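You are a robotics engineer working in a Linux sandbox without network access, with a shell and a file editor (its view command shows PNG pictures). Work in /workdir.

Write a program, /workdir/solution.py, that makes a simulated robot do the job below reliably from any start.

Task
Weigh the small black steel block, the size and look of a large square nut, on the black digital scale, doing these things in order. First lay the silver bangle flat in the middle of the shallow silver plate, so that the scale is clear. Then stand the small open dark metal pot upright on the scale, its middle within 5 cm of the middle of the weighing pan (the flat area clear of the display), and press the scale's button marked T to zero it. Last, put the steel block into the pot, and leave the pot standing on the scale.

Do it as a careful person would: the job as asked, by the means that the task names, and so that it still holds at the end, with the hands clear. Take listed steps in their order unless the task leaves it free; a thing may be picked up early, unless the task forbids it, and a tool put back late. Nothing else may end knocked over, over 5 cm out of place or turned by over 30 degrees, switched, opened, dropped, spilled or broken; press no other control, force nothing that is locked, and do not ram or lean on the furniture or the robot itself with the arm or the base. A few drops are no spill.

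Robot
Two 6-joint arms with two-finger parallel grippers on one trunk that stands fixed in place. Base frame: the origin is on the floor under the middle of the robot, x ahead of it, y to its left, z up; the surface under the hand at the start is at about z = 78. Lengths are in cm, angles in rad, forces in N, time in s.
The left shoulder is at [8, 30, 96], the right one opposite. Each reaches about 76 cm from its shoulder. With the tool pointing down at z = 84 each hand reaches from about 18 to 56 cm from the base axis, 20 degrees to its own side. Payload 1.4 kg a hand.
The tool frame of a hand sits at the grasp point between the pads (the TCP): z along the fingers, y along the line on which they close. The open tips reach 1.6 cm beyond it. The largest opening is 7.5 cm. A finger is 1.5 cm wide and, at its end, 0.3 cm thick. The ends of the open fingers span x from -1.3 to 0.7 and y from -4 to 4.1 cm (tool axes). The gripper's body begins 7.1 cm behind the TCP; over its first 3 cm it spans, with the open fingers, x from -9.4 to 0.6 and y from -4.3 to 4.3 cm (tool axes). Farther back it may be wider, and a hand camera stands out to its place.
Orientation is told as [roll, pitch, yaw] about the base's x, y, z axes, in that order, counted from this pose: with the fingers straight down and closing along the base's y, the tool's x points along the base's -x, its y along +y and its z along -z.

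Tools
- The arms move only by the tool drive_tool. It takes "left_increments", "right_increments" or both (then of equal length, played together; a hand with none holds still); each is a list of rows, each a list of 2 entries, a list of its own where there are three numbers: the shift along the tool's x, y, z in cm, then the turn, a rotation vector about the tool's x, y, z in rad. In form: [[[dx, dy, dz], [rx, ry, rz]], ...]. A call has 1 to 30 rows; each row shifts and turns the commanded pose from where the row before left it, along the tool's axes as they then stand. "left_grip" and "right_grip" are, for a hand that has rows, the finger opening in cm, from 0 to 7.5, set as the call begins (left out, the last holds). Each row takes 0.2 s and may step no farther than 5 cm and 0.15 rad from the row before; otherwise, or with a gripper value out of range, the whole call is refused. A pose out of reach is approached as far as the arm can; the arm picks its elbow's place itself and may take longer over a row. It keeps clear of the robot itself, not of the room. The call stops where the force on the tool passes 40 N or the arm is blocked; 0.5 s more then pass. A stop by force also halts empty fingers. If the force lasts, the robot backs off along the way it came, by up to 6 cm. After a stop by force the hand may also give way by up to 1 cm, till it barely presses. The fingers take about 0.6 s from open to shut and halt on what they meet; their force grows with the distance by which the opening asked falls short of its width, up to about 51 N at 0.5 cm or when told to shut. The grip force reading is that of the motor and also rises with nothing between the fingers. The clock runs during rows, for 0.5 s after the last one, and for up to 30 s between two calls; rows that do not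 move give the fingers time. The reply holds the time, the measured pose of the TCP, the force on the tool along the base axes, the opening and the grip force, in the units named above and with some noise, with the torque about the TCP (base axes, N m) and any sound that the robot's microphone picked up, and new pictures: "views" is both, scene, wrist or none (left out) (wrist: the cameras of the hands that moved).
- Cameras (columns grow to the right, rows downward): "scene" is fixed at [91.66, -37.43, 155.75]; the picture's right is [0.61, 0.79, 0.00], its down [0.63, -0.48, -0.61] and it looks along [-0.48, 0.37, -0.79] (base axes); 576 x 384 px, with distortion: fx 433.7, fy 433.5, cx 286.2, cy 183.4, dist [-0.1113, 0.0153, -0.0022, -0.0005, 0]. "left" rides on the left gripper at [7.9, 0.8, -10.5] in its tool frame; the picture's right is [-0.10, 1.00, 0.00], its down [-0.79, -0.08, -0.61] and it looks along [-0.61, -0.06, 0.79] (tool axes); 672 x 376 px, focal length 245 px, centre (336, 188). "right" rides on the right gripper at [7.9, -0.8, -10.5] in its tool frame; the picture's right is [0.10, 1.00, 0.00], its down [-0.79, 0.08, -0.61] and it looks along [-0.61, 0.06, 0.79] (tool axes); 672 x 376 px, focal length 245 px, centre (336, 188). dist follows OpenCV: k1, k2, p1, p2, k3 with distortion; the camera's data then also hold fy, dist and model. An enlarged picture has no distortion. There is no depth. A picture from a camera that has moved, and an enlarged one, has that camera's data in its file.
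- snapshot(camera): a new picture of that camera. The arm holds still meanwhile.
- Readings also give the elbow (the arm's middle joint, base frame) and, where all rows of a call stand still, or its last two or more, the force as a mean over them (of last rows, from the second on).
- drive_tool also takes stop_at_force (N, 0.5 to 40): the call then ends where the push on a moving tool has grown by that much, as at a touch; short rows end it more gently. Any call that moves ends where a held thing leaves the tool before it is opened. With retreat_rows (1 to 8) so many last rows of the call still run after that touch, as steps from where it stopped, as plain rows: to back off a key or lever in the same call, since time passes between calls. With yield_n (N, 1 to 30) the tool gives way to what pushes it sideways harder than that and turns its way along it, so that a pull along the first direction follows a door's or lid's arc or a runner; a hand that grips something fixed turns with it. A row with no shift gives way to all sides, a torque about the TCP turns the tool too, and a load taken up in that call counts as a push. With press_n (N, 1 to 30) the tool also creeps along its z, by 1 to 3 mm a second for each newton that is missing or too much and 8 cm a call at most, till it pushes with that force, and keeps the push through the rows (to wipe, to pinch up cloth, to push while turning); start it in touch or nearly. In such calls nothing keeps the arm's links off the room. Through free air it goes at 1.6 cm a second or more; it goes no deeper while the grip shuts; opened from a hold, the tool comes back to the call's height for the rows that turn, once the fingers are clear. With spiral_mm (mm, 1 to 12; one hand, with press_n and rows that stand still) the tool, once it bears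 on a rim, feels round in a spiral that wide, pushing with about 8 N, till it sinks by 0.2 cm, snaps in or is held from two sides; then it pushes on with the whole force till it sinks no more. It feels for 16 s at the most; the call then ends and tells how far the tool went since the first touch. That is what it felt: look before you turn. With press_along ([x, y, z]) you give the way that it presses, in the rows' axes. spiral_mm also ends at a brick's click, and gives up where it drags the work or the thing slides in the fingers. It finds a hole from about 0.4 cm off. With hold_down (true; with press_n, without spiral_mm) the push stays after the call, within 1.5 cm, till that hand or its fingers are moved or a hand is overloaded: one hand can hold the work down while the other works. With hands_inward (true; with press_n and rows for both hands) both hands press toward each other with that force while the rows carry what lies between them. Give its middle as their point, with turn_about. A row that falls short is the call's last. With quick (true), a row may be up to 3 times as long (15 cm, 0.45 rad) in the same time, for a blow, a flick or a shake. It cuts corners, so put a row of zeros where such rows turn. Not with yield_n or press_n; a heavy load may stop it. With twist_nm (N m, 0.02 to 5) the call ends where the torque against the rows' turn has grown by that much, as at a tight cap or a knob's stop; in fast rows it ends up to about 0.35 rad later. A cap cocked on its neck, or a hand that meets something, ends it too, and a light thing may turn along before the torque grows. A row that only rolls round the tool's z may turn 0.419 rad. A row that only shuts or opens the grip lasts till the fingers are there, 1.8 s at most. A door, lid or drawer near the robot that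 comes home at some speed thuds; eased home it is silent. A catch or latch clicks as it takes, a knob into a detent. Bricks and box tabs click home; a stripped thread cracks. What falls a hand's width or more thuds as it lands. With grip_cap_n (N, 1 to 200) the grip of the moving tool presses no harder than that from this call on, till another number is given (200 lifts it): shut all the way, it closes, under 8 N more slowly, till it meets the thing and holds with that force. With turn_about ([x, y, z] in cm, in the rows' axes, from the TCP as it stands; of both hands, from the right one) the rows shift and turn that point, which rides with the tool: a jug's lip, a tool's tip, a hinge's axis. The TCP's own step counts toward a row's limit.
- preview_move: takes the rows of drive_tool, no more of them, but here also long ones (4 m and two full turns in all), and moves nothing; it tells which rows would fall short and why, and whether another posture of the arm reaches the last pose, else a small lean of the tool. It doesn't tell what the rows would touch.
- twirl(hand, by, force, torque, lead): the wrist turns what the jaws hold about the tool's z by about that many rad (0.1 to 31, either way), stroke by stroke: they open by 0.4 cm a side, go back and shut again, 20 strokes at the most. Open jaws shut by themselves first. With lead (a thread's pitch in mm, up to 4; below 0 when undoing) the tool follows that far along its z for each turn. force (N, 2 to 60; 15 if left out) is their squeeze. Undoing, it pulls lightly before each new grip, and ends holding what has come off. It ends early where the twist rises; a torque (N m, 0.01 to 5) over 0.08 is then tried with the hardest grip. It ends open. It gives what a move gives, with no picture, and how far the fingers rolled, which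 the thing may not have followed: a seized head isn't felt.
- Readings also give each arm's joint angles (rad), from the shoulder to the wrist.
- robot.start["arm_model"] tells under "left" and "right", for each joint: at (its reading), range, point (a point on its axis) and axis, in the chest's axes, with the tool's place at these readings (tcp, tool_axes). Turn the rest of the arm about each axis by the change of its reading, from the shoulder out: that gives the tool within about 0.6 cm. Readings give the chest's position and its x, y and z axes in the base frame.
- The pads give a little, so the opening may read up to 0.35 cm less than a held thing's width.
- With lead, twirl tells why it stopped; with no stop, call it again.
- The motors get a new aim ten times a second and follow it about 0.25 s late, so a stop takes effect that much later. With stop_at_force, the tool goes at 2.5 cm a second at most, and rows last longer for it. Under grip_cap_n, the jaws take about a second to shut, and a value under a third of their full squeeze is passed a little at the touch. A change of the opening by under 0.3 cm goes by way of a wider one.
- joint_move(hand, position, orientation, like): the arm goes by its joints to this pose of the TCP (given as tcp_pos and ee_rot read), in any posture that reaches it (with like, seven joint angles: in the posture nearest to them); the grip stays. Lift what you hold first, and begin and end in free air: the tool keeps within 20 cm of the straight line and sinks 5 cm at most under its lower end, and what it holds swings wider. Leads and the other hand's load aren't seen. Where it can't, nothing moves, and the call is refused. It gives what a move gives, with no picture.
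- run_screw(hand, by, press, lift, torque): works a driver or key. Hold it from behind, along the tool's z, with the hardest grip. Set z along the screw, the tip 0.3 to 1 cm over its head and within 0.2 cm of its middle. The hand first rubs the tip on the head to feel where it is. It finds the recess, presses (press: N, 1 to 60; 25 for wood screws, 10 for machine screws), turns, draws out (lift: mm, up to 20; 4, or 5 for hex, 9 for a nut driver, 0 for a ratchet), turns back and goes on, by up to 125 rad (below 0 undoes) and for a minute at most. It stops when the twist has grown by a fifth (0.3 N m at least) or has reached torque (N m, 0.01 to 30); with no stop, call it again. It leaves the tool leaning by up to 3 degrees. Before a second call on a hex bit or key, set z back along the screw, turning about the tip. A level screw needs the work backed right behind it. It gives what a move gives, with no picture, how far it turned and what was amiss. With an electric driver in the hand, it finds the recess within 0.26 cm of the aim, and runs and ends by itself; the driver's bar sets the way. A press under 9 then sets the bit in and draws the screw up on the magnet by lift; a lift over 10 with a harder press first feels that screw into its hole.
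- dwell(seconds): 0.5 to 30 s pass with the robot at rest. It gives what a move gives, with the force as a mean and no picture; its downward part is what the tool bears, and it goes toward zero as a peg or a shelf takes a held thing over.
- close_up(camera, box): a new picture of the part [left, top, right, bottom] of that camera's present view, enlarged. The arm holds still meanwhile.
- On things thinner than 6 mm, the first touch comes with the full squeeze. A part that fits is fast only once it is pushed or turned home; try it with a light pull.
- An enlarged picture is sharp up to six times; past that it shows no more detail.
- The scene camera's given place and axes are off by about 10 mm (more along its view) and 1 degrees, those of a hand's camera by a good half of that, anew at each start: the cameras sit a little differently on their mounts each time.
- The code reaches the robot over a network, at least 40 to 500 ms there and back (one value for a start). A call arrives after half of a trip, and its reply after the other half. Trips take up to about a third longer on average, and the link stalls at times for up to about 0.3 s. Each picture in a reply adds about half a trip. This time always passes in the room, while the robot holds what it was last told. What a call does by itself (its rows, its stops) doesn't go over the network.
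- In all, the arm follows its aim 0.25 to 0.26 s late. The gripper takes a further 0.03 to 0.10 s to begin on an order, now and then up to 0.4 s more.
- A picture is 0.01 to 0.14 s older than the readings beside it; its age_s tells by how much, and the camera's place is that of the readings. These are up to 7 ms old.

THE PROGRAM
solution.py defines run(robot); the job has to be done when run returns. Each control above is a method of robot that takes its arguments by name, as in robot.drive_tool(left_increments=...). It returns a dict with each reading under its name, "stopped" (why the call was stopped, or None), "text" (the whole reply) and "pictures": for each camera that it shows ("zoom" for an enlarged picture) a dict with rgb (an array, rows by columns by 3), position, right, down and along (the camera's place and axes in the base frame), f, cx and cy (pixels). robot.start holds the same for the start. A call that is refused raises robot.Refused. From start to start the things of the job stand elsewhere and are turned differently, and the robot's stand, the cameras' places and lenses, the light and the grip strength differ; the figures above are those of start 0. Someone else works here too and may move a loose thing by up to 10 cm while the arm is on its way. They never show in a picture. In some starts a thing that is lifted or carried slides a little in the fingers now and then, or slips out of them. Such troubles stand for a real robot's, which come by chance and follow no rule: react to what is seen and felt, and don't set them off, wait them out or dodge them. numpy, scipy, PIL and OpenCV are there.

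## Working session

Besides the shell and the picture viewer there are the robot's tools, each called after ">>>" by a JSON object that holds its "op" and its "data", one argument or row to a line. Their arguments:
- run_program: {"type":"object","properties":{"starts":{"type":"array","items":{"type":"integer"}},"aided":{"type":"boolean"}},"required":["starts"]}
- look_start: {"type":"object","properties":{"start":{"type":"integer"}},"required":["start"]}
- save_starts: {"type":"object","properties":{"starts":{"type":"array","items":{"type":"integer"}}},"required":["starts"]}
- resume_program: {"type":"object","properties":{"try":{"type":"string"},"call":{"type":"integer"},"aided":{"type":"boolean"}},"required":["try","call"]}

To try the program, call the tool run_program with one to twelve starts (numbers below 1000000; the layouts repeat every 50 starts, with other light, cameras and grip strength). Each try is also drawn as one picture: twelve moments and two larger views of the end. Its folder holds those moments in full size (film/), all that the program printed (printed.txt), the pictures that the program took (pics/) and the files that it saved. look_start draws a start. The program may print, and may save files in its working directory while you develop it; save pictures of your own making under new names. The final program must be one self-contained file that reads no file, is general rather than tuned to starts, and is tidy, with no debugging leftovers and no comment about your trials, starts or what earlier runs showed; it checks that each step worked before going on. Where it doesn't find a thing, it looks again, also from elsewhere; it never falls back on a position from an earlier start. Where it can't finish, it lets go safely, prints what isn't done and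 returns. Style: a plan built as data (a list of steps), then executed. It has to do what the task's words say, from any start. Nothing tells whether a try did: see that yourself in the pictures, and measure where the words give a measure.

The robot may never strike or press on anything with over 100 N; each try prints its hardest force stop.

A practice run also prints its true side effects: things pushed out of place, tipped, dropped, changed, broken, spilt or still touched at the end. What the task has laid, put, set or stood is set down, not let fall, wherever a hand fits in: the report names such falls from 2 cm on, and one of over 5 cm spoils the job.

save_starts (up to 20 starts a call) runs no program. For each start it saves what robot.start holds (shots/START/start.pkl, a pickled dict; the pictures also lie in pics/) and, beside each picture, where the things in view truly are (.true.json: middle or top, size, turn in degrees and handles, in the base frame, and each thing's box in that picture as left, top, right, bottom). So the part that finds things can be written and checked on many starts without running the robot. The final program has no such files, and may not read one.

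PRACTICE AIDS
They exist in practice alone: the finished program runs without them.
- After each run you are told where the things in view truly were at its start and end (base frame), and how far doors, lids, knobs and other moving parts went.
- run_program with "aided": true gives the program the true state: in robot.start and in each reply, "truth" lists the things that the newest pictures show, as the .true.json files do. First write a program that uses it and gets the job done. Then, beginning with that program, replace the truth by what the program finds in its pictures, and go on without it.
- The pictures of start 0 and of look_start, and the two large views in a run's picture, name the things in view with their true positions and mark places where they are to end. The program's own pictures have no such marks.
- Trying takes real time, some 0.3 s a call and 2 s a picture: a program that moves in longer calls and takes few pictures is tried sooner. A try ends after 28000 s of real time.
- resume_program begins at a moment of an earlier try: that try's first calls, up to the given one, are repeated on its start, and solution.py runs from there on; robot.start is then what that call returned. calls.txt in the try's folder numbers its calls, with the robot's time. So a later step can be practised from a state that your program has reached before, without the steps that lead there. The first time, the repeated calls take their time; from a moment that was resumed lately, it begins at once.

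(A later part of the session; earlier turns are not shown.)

View /workdir/dev/w.png

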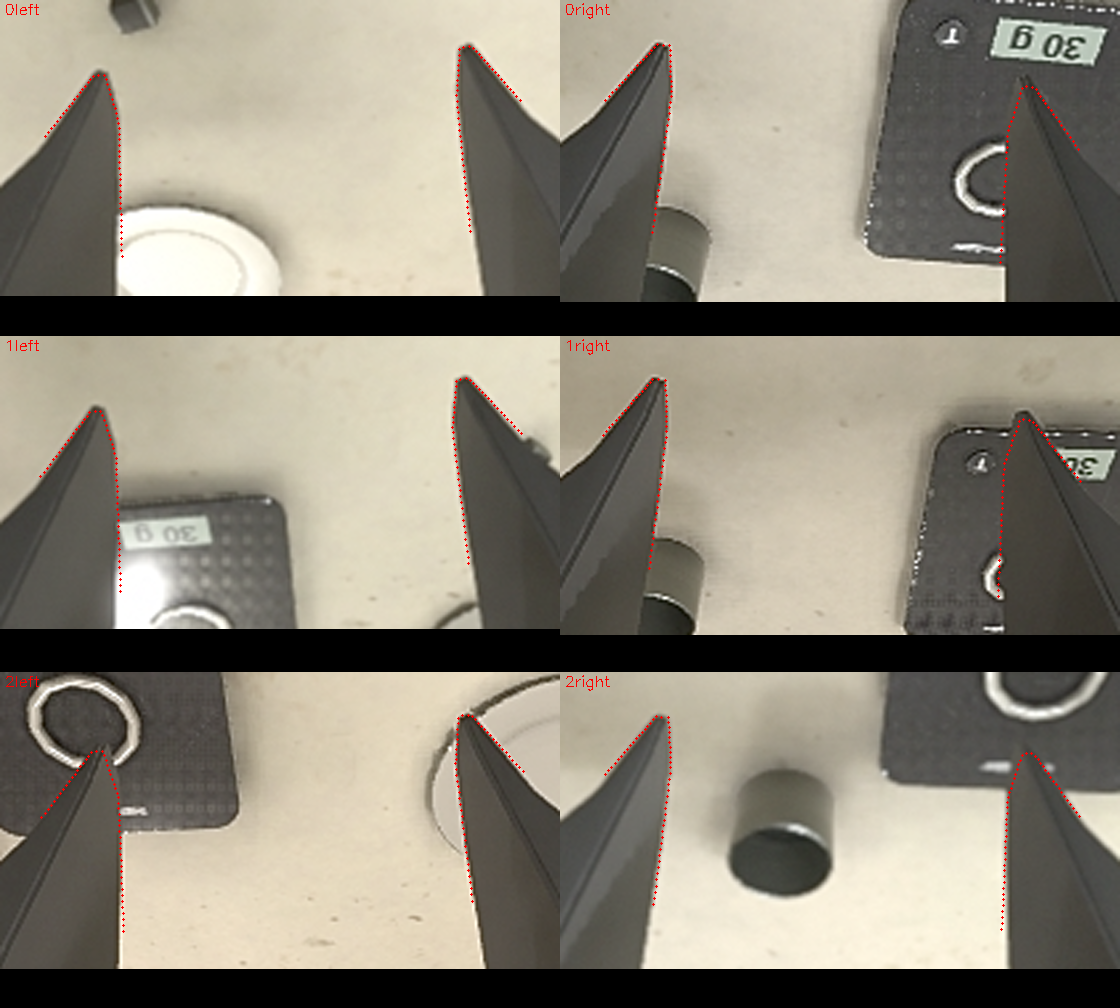

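```bash
cd /workdir && cat src/a_head.py
```

```text
"""Weigh the steel block: bangle into the plate, pot onto the scale, tare, block into the pot.

The fixed camera finds things roughly and judges the result of each step. The camera on the
working hand then measures them against its own fingertips. Heights are found by touch.
Lengths are in cm, angles in rad.
"""
from dataclasses import dataclass, field, replace
from typing import Callable

import cv2
import numpy as np
from scipy import ndimage
from scipy.spatial.transform import Rotation

# The things. Each has its own frame, with the origin under its middle.
TABLE_Z = 78.0
BENCH = (12.0, 78.0, -58.0, 52.0)            # x and y range in which things are looked for
SCALE_HALF, SCALE_CORNER, SCALE_HEIGHT = np.array([11.0, 8.5]), 2.0, 1.8
PAN_MIDDLE = np.array([1.8, 0.0, SCALE_HEIGHT])
DISPLAY_MIDDLE, DISPLAY_HALF = np.array([-8.6, 0.0, SCALE_HEIGHT]), np.array([1.22, 3.03])
BUTTON_TOP = np.array([-8.6, -5.5, SCALE_HEIGHT + 0.3])
BANGLE_RADIUS, BANGLE_WIRE = 3.03, 0.42
PLATE_RADIUS, PLATE_HEIGHT, WELL_TOP_RADIUS, WELL_RADIUS, WELL_FLOOR = 8.0, 1.6, 5.7, 4.75, 0.5
POT_RADIUS, POT_HEIGHT, POT_WALL = 3.3, 5.5, 0.2
BLOCK_HALF = np.array([1.15, 0.95, 0.8])

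# The robot.
FINGERS_DOWN = np.diag([-1.0, 1.0, -1.0])
WIDE_OPEN, FINGER_TIP = 7.5, 1.6
UPPER_ARM, FOREARM, WRIST_LINK, SHOULDER_OFFSET, FOREARM_CRANK = 26.4, 25.23, 7.41, 2.0, 0.24
WRIST_IN_TOOL = np.array([-4.41, 0.0, -16.62])
CAMERA_IN_TOOL, CAMERA_BULK = np.array([8.5, 0.0, -11.3]), 2.6
# Cuts across a finger: tool z, least and greatest tool x, thickness.
FINGER_CUTS = np.array([[1.6, -0.65, 0.6, 0.25], [-0.8, -2.9, 0.65, 0.75],
                        [-4.1, -6.5, 0.7, 2.2], [-5.6, -9.4, 0.75, 2.3]])
UP = np.array([0.0, 0.0, 1.0])

# The pictures.
DARK_LEVEL = 15.0                            # grey level under which contrast counts for less
FAINTEST_EDGE = 0.02                         # relative change of brightness per pixel


class Setback(Exception):
    """An attempt went wrong in a way that a new attempt may put right."""


def spin(angle):
    """Rotation about the vertical."""
    return Rotation.from_rotvec(np.multiply.outer(angle, UP)).as_matrix()


def turn(rotvec):
    return Rotation.from_rotvec(rotvec).as_matrix()


def rotvec(matrix):
    return Rotation.from_matrix(matrix).as_rotvec()


def unit(v):
    return v / np.maximum(np.linalg.norm(v, axis=-1, keepdims=True), 1e-9)


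def apart(a, b):
    """Horizontal distance."""
    return np.linalg.norm(np.asarray(a)[..., :2] - np.asarray(b)[..., :2], axis=-1)


@dataclass
class Pose:
    p: np.ndarray
    R: np.ndarray = field(default_factory=lambda: np.eye(3))

    def to_world(self, points):
        return points @ self.R.T + self.p

    def to_local(self, points):
        return (points - self.p) @ self.R

    def shifted(self, by):
        return Pose(self.p + by, self.R)

    def toward(self, other, part):
        return Pose(self.p + part * (other.p - self.p),
                    self.R @ turn(part * rotvec(self.R.T @ other.R)))

    @property
    def yaw(self):
        return np.arctan2(self.R[1, 0], self.R[0, 0])

    @property
    def tilt(self):
        return np.arccos(np.clip(self.R[2, 2], -1.0, 1.0))
```

```bash
cd /workdir && cat src/b_see.py
```

```text
# ---------------------------------------------------------------------------------------------
# Seeing: outlines of known shapes are searched for in a picture, then fitted to its edges
# ---------------------------------------------------------------------------------------------

class View:
    """A picture with its camera. Pixels marked as hidden are left out of all measuring."""

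    def __init__(self, picture, eye=None):
        axes = np.column_stack([picture[k] for k in ("right", "down", "along")])
        self.eye = eye or Pose(np.array(picture["position"], float), axes)
        self.focal = np.array([picture["f"], picture.get("fy", picture["f"])])
        self.centre = np.array([picture["cx"], picture["cy"]]) - 0.5
        self.dist = picture.get("dist")
        self.grey = cv2.GaussianBlur(np.asarray(picture["rgb"], np.float32).mean(2), (0, 0), 0.7)
        self.hidden = np.zeros(self.grey.shape, np.uint8)

    def project(self, points):
        local = self.eye.to_local(points)
        xy = local[..., :2] / np.maximum(local[..., 2:], 0.5)
        if self.dist is not None:
            k1, k2, p1, p2, k3 = self.dist
            r2 = np.minimum((xy ** 2).sum(-1, keepdims=True), 2.0)
            xy = (xy * (1 + r2 * (k1 + r2 * (k2 + r2 * k3)) + 2 * (xy @ [p2, p1])[..., None])
                  + r2 * [p2, p1])
        return xy * self.focal + self.centre

    def pixels_per_cm(self, point):
        return self.focal[0] / max(self.eye.to_local(point)[2], 5.0)

    @staticmethod
    def sample(image, pixels, outside=0.0):
        maps = pixels.reshape(-1, pixels.shape[-2], 2).astype(np.float32)
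        values = cv2.remap(image, maps, None, cv2.INTER_LINEAR, borderValue=outside)
        return values.reshape(pixels.shape[:-1] + image.shape[2:])

    def shows(self, pixels):
        return self.sample(self.hidden, pixels, 255) == 0

    def brightness(self, points):
        """Grey levels at those of the points that are in view."""
        pixels = self.project(points)
        return self.sample(self.grey, pixels)[self.shows(pixels)]

    def hide(self, points, margin=3):
        """Hide the convex hull of points in space."""
        hull = cv2.convexHull(np.clip(self.project(points), -2000, 2000).astype(np.int32))
        cv2.fillConvexPoly(self.hidden, hull, 255)
        cv2.polylines(self.hidden, [hull], True, 255, 2 * margin)

    def edge_field(self, blur):
        """Per pixel the direction of the brightness step, and the same with the angle doubled."""
        light = np.log(self.grey + DARK_LEVEL)
        step = np.gradient(light, axis=1) + 1j * np.gradient(light, axis=0)
        size = np.abs(step) + 1e-6
        crest = size / cv2.dilate(size, np.ones((3, 3), np.uint8))
        weight = size ** 2 / (size ** 2 + 0.035 ** 2) * crest ** 4 * (self.hidden == 0)
        single, double = weight * step / size, weight * (step / size) ** 2
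        layers = np.dstack([single.real, single.imag, double.real, double.imag])
        return cv2.GaussianBlur(layers.astype(np.float32), (0, 0), blur) * blur


@dataclass
class Edges:
    """Points on a thing's visible edges, in its own frame."""
    points: np.ndarray
    along: np.ndarray        # direction of the edge
    outward: np.ndarray      # tells which side of it is the outside
    sign: np.ndarray         # 1: brighter outside, -1: darker outside, 0: either
    weight: np.ndarray

    @staticmethod
    def of(points, along, outward, sign, weight=1.0):
        ones = np.ones(len(points))
        return Edges(points, along * ones[:, None], outward * ones[:, None], sign * ones, weight * ones)

    def __add__(self, other):
        return Edges(*(np.concatenate(pair) for pair in zip(vars(self).values(), vars(other).values())))

    def __getitem__(self, chosen):
        return Edges(*(values[chosen] for values in vars(self).values()))

    def in_picture(self, view, pose):
        """The points' pixels and the edges' outward normals there."""
        pixels, ahead, outside = (view.project(pose.to_world(self.points + 0.02 * way))
                                  for way in (0.0, self.along, self.outward))
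        normals = unit((ahead - pixels)[:, ::-1] * [1, -1])
        return pixels, normals * np.where(((outside - pixels) * normals).sum(1) < 0, -1, 1)[:, None]


def spokes(count):
    angles = (np.arange(count) + 0.5) * 2 * np.pi / count
    return np.column_stack([np.cos(angles), np.sin(angles), np.zeros(count)])


def circle_edges(radius, height, sign, weight=1.0, count=40):
    out = spokes(count)
    return Edges.of(radius * out + height * UP, np.cross(UP, out), out, sign, weight)


def polygon_edges(corners, sign, count):
    """Edges round a convex polygon in space, at even distances."""
    sides = np.roll(corners, -1, axis=0) - corners
    ends = np.cumsum(np.linalg.norm(sides, axis=1))
    spots = (np.arange(count) + 0.5) * ends[-1] / count
    side = np.searchsorted(ends, spots)
    along = unit(sides[side])
    points = corners[side] + sides[side] - (ends[side] - spots)[:, None] * along
    return Edges.of(points, along, unit(points - corners.mean(0)), sign)


def silhouette(body, eye, sign, count):
    """The outline of a convex body, given by points, as seen from the eye."""
    ahead = unit(body.mean(0) - eye)
    across = np.linalg.svd(ahead[None])[2][1:]
    rays = body - eye
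    flat = rays @ across.T / np.maximum(rays @ ahead, 0.5)[:, None]
    hull = cv2.convexHull((1000 * flat).astype(np.float32), returnPoints=False)[:, 0]
    return polygon_edges(body[hull], sign, count)


def rounded_rectangle(half, radius, height=0.0):
    out = spokes(32)
    return np.sign(out) * [*(half - radius), 0.0] + radius * out + height * UP


def scale_edges(eye, dark_ground):
    rim = polygon_edges(rounded_rectangle(SCALE_HALF, SCALE_CORNER, SCALE_HEIGHT - 0.05), 1, 110)
    out = np.cross(rim.along, UP)
    facing = ((eye - rim.points) * out).sum(1) > 0
    rim.points[facing, 2] = 0.3
    rim.weight[facing] = 0.15
    corners = DISPLAY_MIDDLE + np.array([[1, 1, 0], [-1, 1, 0], [-1, -1, 0], [1, -1, 0]]) * [*DISPLAY_HALF, 0]
    return rim + polygon_edges(corners, -1, 40)


def bangle_edges(eye, dark_ground):
    wire = circle_edges(BANGLE_RADIUS, BANGLE_WIRE, -1 if dark_ground else 0, count=36)
    across = unit(np.cross(wire.along, eye - wire.points))
    inner, outer = (replace(wire, points=wire.points + side * 0.85 * BANGLE_WIRE * across,
                            outward=side * across) for side in (-1, 1))
    return inner + outer


def plate_edges(eye, dark_ground):
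    floor = circle_edges(WELL_RADIUS, WELL_FLOOR, 0, 0.5, 36)
    in_sight = (unit(eye - floor.points) * (UP - floor.outward)).sum(1) > 0.1
    return (circle_edges(PLATE_RADIUS, PLATE_HEIGHT, 0, count=60) + floor[in_sight]
            + circle_edges(WELL_TOP_RADIUS, PLATE_HEIGHT - 0.2, 0, 0.2, 30))


POT_BODY = np.vstack([POT_RADIUS * spokes(48) + height * UP for height in (0.1, POT_HEIGHT)])


def pot_edges(eye, dark_ground):
    wall = silhouette(POT_BODY, eye, 0 if dark_ground else 1, 70)
    mouth = circle_edges(POT_RADIUS - POT_WALL, POT_HEIGHT, 1)
    if dark_ground:
        wall.weight[:] = 0.3
        return mouth + wall[np.abs(wall.points[:, 2] - POT_HEIGHT / 2) < 2.5]
    wall.weight[wall.points[:, 2] < 0.2] = 0.2
    mouth.weight[:] = 0.5
    return wall + mouth[mouth.outward @ unit(eye * [1, 1, 0]) > 0.2]


BLOCK_BODY = np.vstack([rounded_rectangle(BLOCK_HALF[1:], 0.4, end * BLOCK_HALF[0])[:, [2, 0, 1]]
                        for end in (-1, 1)]) + BLOCK_HALF[2] * UP


def block_edges(eye, dark_ground):
    outline = silhouette(BLOCK_BODY, eye, 0 if dark_ground else 1, 40)
    outline.weight[outline.points[:, 2] < 0.3] = 0.5
    return outline


def finger_corners(opening, side, cuts):
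    return np.array([[x, side * (opening / 2 + y), z] for z, back, front, thick in cuts
                     for x in (back, front) for y in (0.0, thick)])


def finger_edges(eye, dark_ground):
    """The outlines of the ends of the open fingers, in the tool frame."""
    outlines = [silhouette(finger_corners(WIDE_OPEN, side, FINGER_CUTS[:2]), eye, 1, 90)
                for side in (-1, 1)]
    both = outlines[0] + outlines[1]
    return both[both.points[:, 2] > FINGER_CUTS[1, 0] + 0.2]


@dataclass
class Shape:
    edges: Callable          # (eye in the thing's frame, on dark ground) -> Edges
    grid: float              # step of the search
    yaws: tuple = (0.0,)     # turns to be searched
    enough: float = 0.5      # part of the edges that must be found


SHAPES = {
    "scale": Shape(scale_edges, 1.0, tuple(np.radians(np.arange(-90, 90, 7.5)))),
    "bangle": Shape(bangle_edges, 0.25),
    "plate": Shape(plate_edges, 0.5),
    "pot": Shape(pot_edges, 0.5),
    "block": Shape(block_edges, 0.3, tuple(np.radians(np.arange(0, 180, 30)))),
    "fingers": Shape(finger_edges, 0.2),
}


@dataclass
class Match:
    pose: Pose               # the thing, on the ground as assumed
    lift: float              # how much higher it appears
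    slant: np.ndarray        # how it appears turned about the pivot
    apparent: Pose           # the thing with both of these applied
    found: float             # part of the visible edges that were found
    visible: float           # part of the edges that are in view


def nearest_edges(view, pixels, normals, sign, reach):
    """For each point: how far along its normal the best fitting edge lies, and if there is one."""
    offsets = np.arange(-np.ceil(reach) - 1, np.ceil(reach) + 1.1, 0.5)
    lines = pixels[:, None] + offsets[:, None] * normals[:, None]
    sideways = normals[:, None, ::-1] * [1, -1]
    grey = np.mean([view.sample(view.grey, lines + k * sideways) for k in (-1, 0, 1)], axis=0)
    slope = (grey[:, 2:] - grey[:, :-2])
    slope = np.where(sign[:, None] == 0, np.abs(slope), sign[:, None] * slope)
    clear = view.shows(lines)
    strength = (slope / (grey[:, 1:-1] + DARK_LEVEL) * (clear[:, 2:] & clear[:, :-2]))[:, 1:-1]
    before, here, after = slope[:, :-2], slope[:, 1:-1], slope[:, 2:]
    offsets = offsets[2:-2] + 0.25 * (before - after) / np.minimum(before - 2 * here + after, -1e-6)
    crest = (here >= before) & (here > after) & (strength > FAINTEST_EDGE)
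    merit = np.where(crest, np.sqrt(np.abs(strength)) * np.exp(-np.minimum((offsets / reach) ** 2, 20)), 0)
    best = np.arange(len(pixels)), merit.argmax(1)
    return np.where(crest[best], offsets[best], 0.0), crest[best]


def fit(view, shape, guess, dark_ground, spread, pivot=None):
    """Fit a shape to the picture's edges. Spread: the likely error in height and in slant."""
    pivot = guess.p if pivot is None else pivot
    scale = view.pixels_per_cm(guess.p)
    prior = np.array([0.01, 0.01, 1 / spread[0], 1 / spread[1], 1 / spread[1], 0.3])

    def placed(x):
        slant = turn([x[3], x[4], 0.0])
        return Pose(slant @ (guess.p + x[:3] - pivot) + pivot, slant @ spin(x[5]) @ guess.R)

    x = np.zeros(6)
    finest = max(2.0, 0.1 * scale)
    for reach in np.geomspace(max(2.0 * shape.grid * scale, finest), finest, 6):
        edges = shape.edges(placed(x).to_local(view.eye.p), dark_ground)
        pixels, normals = edges.in_picture(view, placed(x))
        offsets, seen = nearest_edges(view, pixels, normals, edges.sign, reach)
        slopes = np.column_stack([
            ((view.project(placed(x + 1e-3 * axis).to_world(edges.points)) - pixels) * normals).sum(1)
            for axis in np.eye(6)]) / 1e-3
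        change = np.zeros(6)
        for width in reach * np.array([1.0, 0.6, 0.4, 0.3]):
            miss = offsets - slopes @ change
            weight = seen * edges.weight / (1 + (miss / width) ** 2) ** 2 / (0.7 * reach) ** 2
            change = np.linalg.solve(slopes.T @ (slopes * weight[:, None]) + np.diag(prior ** 2),
                                     slopes.T @ (weight * offsets) - prior ** 2 * x)
        x = x + change
    visible = view.shows(pixels) * edges.weight
    hit = seen * np.exp(-(np.abs(miss) / (0.75 * finest)) ** 3)
    return Match(Pose(guess.p + x[:3] * [1, 1, 0], spin(x[5]) @ guess.R), x[2],
                 np.array([x[3], x[4], 0.0]), placed(x),
                 (hit * visible).sum() / max(visible.sum(), 1e-6), visible.sum() / edges.weight.sum())


def scan(view, shape, spots, dark_ground, count, base=np.eye(3)):
    """Those of the spots, with their turns, at which the shape's outline matches best."""
    scores, turns = np.full(len(spots), -np.inf), np.zeros(len(spots))
    tile = 0.25 * np.linalg.norm(spots.mean(0) - view.eye.p)
    tiles = np.unique(np.floor(spots[:, :2] / tile), axis=0, return_inverse=True)[1].ravel()
    field_ = view.edge_field(max(1.0, 0.7 * shape.grid * view.pixels_per_cm(spots.mean(0))))
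    for members in (np.flatnonzero(tiles == k) for k in range(tiles.max() + 1)):
        for yaw in shape.yaws:
            middle = Pose(spots[members].mean(0), spin(yaw) @ base)
            edges = shape.edges(middle.to_local(view.eye.p), dark_ground)
            edges = edges[::max(len(edges.points) // 36, 1)]
            nx, ny = edges.in_picture(view, middle)[1].T
            either = edges.sign == 0
            pattern = np.column_stack([edges.sign * nx, edges.sign * ny,
                                       either * (nx * nx - ny * ny), either * 2 * nx * ny])
            pixels = view.project(spots[members, None] + edges.points @ middle.R.T)
            score = np.einsum("sek,ek->s", view.sample(field_, pixels), pattern * edges.weight[:, None])
            score /= edges.weight.sum()
            better = score > scores[members]
            scores[members[better]], turns[members[better]] = score[better], yaw
    guesses = []
    while len(guesses) < count and scores.max() > 0:
        best = scores.argmax()
        guesses.append(Pose(spots[best], spin(turns[best]) @ base))
        scores[np.linalg.norm(spots - spots[best], axis=1) < 3 * shape.grid] = -np.inf
    return guesses


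def grid(*axes):
    return [values.ravel() for values in np.meshgrid(*axes, indexing="ij")]


def spots_around(point, radius, step, lifts=(0.0,)):
    offsets = np.column_stack(grid(*[np.arange(-radius, radius + step / 2, step)] * 2, lifts))
    return point + offsets[apart(offsets, [0, 0]) <= radius]
```

```bash
cd /workdir && cat src/c_arm.py
```

```text
# ---------------------------------------------------------------------------------------------
# Moving
# ---------------------------------------------------------------------------------------------

def hand_turn(heading, tilt, lean=0.0):
    """Tool axes: fingers tilted forward about their closing line, leant sideways, then headed."""
    angles = np.stack(np.broadcast_arrays(-np.asarray(tilt), lean, heading), -1)
    return Rotation.from_euler("yxz", angles).as_matrix() @ FINGERS_DOWN


def hand_points(opening):
    """Points on the fingers and under the camera, in the tool frame."""
    depths = [1.6, 0.8, 0.0, -0.8, -2.0, -3.0, -4.1, -5.6]
    back, front, thick = (np.interp(depths, FINGER_CUTS[::-1, 0], FINGER_CUTS[::-1, k])
                          for k in (1, 2, 3))
    fingers = [[x, side * (opening / 2 + t), z] for z, b, f, t in zip(depths, back, front, thick)
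               for x in (b, (b + f) / 2, f) for side in (-1, 1)]
    camera = CAMERA_IN_TOOL + CAMERA_BULK * unit(np.array(
        [[0, 0, 1], [1, 0, 1], [1, 0, 0], [0.5, 1, 0.5], [0.5, -1, 0.5]], float))
    return np.vstack([fingers, camera])


def eased(poses, step):
    """Poses along a path, at most a step apart, closer at both ends so that the arm won't swing."""
    legs = [max(np.linalg.norm(b.p - a.p), 25 * np.linalg.norm(rotvec(a.R.T @ b.R)), 1e-6)
            for a, b in zip(poses, poses[1:])]
    ends = np.cumsum([0.0] + legs)
    done = 0.0
    while done < ends[-1]:
        done = min(done + min(step, 0.4 + 0.8 * done, 0.1 + 0.3 * (ends[-1] - done)), ends[-1])
        leg = np.searchsorted(ends, done) - 1
        yield poses[leg].toward(poses[leg + 1], (done - ends[leg]) / legs[leg])


class Arm:
    """One arm. Its pose is the reading, corrected by what its camera has seen of the level bench."""

    def __init__(self, robot, side):
        self.robot, self.side = robot, side
        self.sign = 1.0 if side == "left" else -1.0
        model = robot.start["arm_model"][side]
        self.limits = np.array(model["range"])
        self.base = np.array(robot.start["chest position"]) + [*model["point"][0][:2], 0.0]
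        self.skew = np.eye(3)        # true tool axes in the tool axes as read
        self.rise = 0.0              # true height less the height as read
        self.mount = None            # true place of the camera less its stated one, tool axes
        self.take(robot.start)
        self.aim = self.read         # the commanded pose, as the robot counts it
        self.opening = WIDE_OPEN

    def take(self, reply):
        angles = reply[self.side + "_ee_rot"]
        self.read = Pose(np.array(reply[self.side + "_tcp_pos"], float),
                         Rotation.from_euler("xyz", angles).as_matrix() @ FINGERS_DOWN)
        self.width = reply[self.side + "_grip_width"]

    @property
    def pose(self):
        return Pose(self.read.p + self.rise * UP, self.read.R @ self.skew)

    def as_read(self, pose):
        return Pose(pose.p - self.rise * UP, pose.R @ self.skew.T)

    def bearing(self, point):
        return np.arctan2(point[1] - self.base[1], point[0] - self.base[0])

    def strain(self, p, R):
        """Cost of tool poses: 0 with room in all joints, 1 near a limit, large out of reach."""
        R = R @ self.skew.T
        wrist = p + R @ WRIST_IN_TOOL - self.base
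        outward = unit(wrist * [1, 1, 0])
        pitch = np.arctan2((R[..., 2] * outward).sum(-1), R[..., 2, 2]) % (2 * np.pi)
        out = (wrist * outward).sum(-1) - SHOULDER_OFFSET - WRIST_LINK * np.sin(pitch)
        up = wrist[..., 2] - WRIST_LINK * np.cos(pitch)
        span = np.hypot(out, up)
        bend = np.arccos(np.clip((span ** 2 - UPPER_ARM ** 2 - FOREARM ** 2)
                                 / (2 * UPPER_ARM * FOREARM), -1, 1))
        shoulder = np.arctan2(out, up) - np.arctan2(FOREARM * np.sin(bend),
                                                    UPPER_ARM + FOREARM * np.cos(bend))
        elbow = bend + FOREARM_CRANK
        unrolled = np.cos(pitch)[..., None] * outward - np.sin(pitch)[..., None] * UP
        roll = np.arctan2((R[..., 1] * unrolled).sum(-1), (R[..., 0] * unrolled).sum(-1))
        room = [(UPPER_ARM + FOREARM - span) / 10.0]
        for joint, angle in ((1, shoulder), (3, elbow), (4, pitch - shoulder - elbow), (6, roll)):
            room.append(np.minimum(angle - self.limits[joint, 0], self.limits[joint, 1] - angle))
        room = np.min(room, axis=0)
        return np.clip(1 - room / 0.25, 0, None) ** 2 * 1.5 + 100 * np.clip(0.04 - room, 0, None)

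    def drive(self, aims=(), opening=None, step=3.0, rest=0):
        """Command a move through poses (as read). Raises Setback if the arm is stopped."""
        rows, last = [], self.aim
        for pose in eased([self.aim, *aims], step):
            rows.append([last.to_local(pose.p).tolist(), rotvec(last.R.T @ pose.R).tolist()])
            last = pose
        rows += [[[0.0] * 3, [0.0] * 3]] * rest
        if opening is not None:
            self.opening = float(np.clip(opening, 0.0, WIDE_OPEN))
        for first in range(0, len(rows), 30):
            order = {self.side + "_increments": rows[first:first + 30]}
            if opening is not None and first == 0:
                order[self.side + "_grip"] = self.opening
            reply = self.robot.drive_tool(**order)
            self.take(reply)
            if reply["stopped"]:
                self.aim = self.read
                raise Setback(f"the {self.side} arm was {reply['stopped']}")
            if "out of reach" in reply["text"]:
                last = self.read
                break
        self.aim = last

    def move(self, *poses, opening=None, step=3.0):
        self.drive([self.as_read(pose) for pose in poses], opening, step)

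    def nudge(self, shift, step=1.0):
        self.drive([self.aim.shifted(shift)], step=step)

    def steer(self, goal, within=0.2, step=1.5):
        """Move to a nearby pose and make up for the lag of the soft joints."""
        wanted = self.as_read(goal)
        for attempt in range(4):
            miss = wanted.p - self.read.p
            if attempt and np.linalg.norm(miss[:2]) < within and abs(miss[2]) < 2 * within:
                break
            self.drive([Pose(self.aim.p + miss, wanted.R)], step=step)

    def grip(self, opening):
        self.drive(opening=opening, rest=4)

    def touch_down(self, lowest):
        """Go on down in small steps until the hand bears on something or is at this height."""
        free_lag = self.read.p[2] - self.aim.p[2]
        while self.pose.p[2] > lowest:
            before = self.read.p[2]
            self.nudge(-0.3 * UP)
            lag = self.read.p[2] - self.aim.p[2]
            stalled = before - self.read.p[2] < 0.1
            if lag > max(free_lag, 0.3) + (0.35 if stalled else 0.8):
                return True
        return False

    def ease(self):
        """Take the push off what the hand bears on, without lifting."""
        self.nudge((self.read.p[2] - self.aim.p[2] - 0.1) * UP)


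def surface_height(things, points, margin=0.0):
    """Height of the bench or of the things on it under points, the things grown by a margin."""
    height = np.full(points.shape[:-1], TABLE_Z)
    for name, pose in things.items():
        if name == "scale":
            inside = (np.abs(pose.to_local(points)[..., :2]) < SCALE_HALF + margin).all(-1)
            top = SCALE_HEIGHT
        else:
            radius, top = {"plate": (PLATE_RADIUS, PLATE_HEIGHT), "pot": (POT_RADIUS, POT_HEIGHT),
                           "bangle": (BANGLE_RADIUS + BANGLE_WIRE, 2 * BANGLE_WIRE),
                           "block": (1.4, 2 * BLOCK_HALF[2])}[name]
            distance = apart(points, pose.p)
            inside = distance < radius + margin
            if name == "plate":
                top = np.interp(distance + margin, [WELL_RADIUS, WELL_TOP_RADIUS], [WELL_FLOOR, top])
        height = np.where(inside, np.maximum(height, pose.p[2] + top), height)
    return height


def crowding(things, p, R, opening):
    """Cost of tool poses by how far the hand would reach into things."""
    points = p[..., None, :] + hand_points(opening) @ np.swapaxes(R, -1, -2)
    return sum(weight * np.clip(surface_height(things, points, margin) - points[..., 2] - 0.15,
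                                0, None).max(-1) for margin, weight in ((0.2, 4.0), (0.8, 0.7)))


def route(things, start, goal, points, clearance):
    """Poses from start to goal on which the points (tool frame) stay clear above all things."""
    count = int(np.ceil(max(apart(start.p, goal.p) / 2.0,
                            np.linalg.norm(rotvec(start.R.T @ goal.R)) / 0.11, 1)))
    poses = [start.toward(goal, k / count) for k in range(count + 1)]
    lifts = []
    for pose in poses:
        placed = pose.to_world(points)
        lifts.append(max((surface_height(things, placed, 2.0) + clearance - placed[:, 2]).max(), 0))
    index = np.arange(count + 1)
    lifts = (np.array(lifts) - 1.5 * np.clip(np.abs(index[:, None] - index) - 1, 0, None)).max(1)
    return [pose.shifted(lift * UP) for pose, lift in zip(poses, lifts)] + [goal]
```

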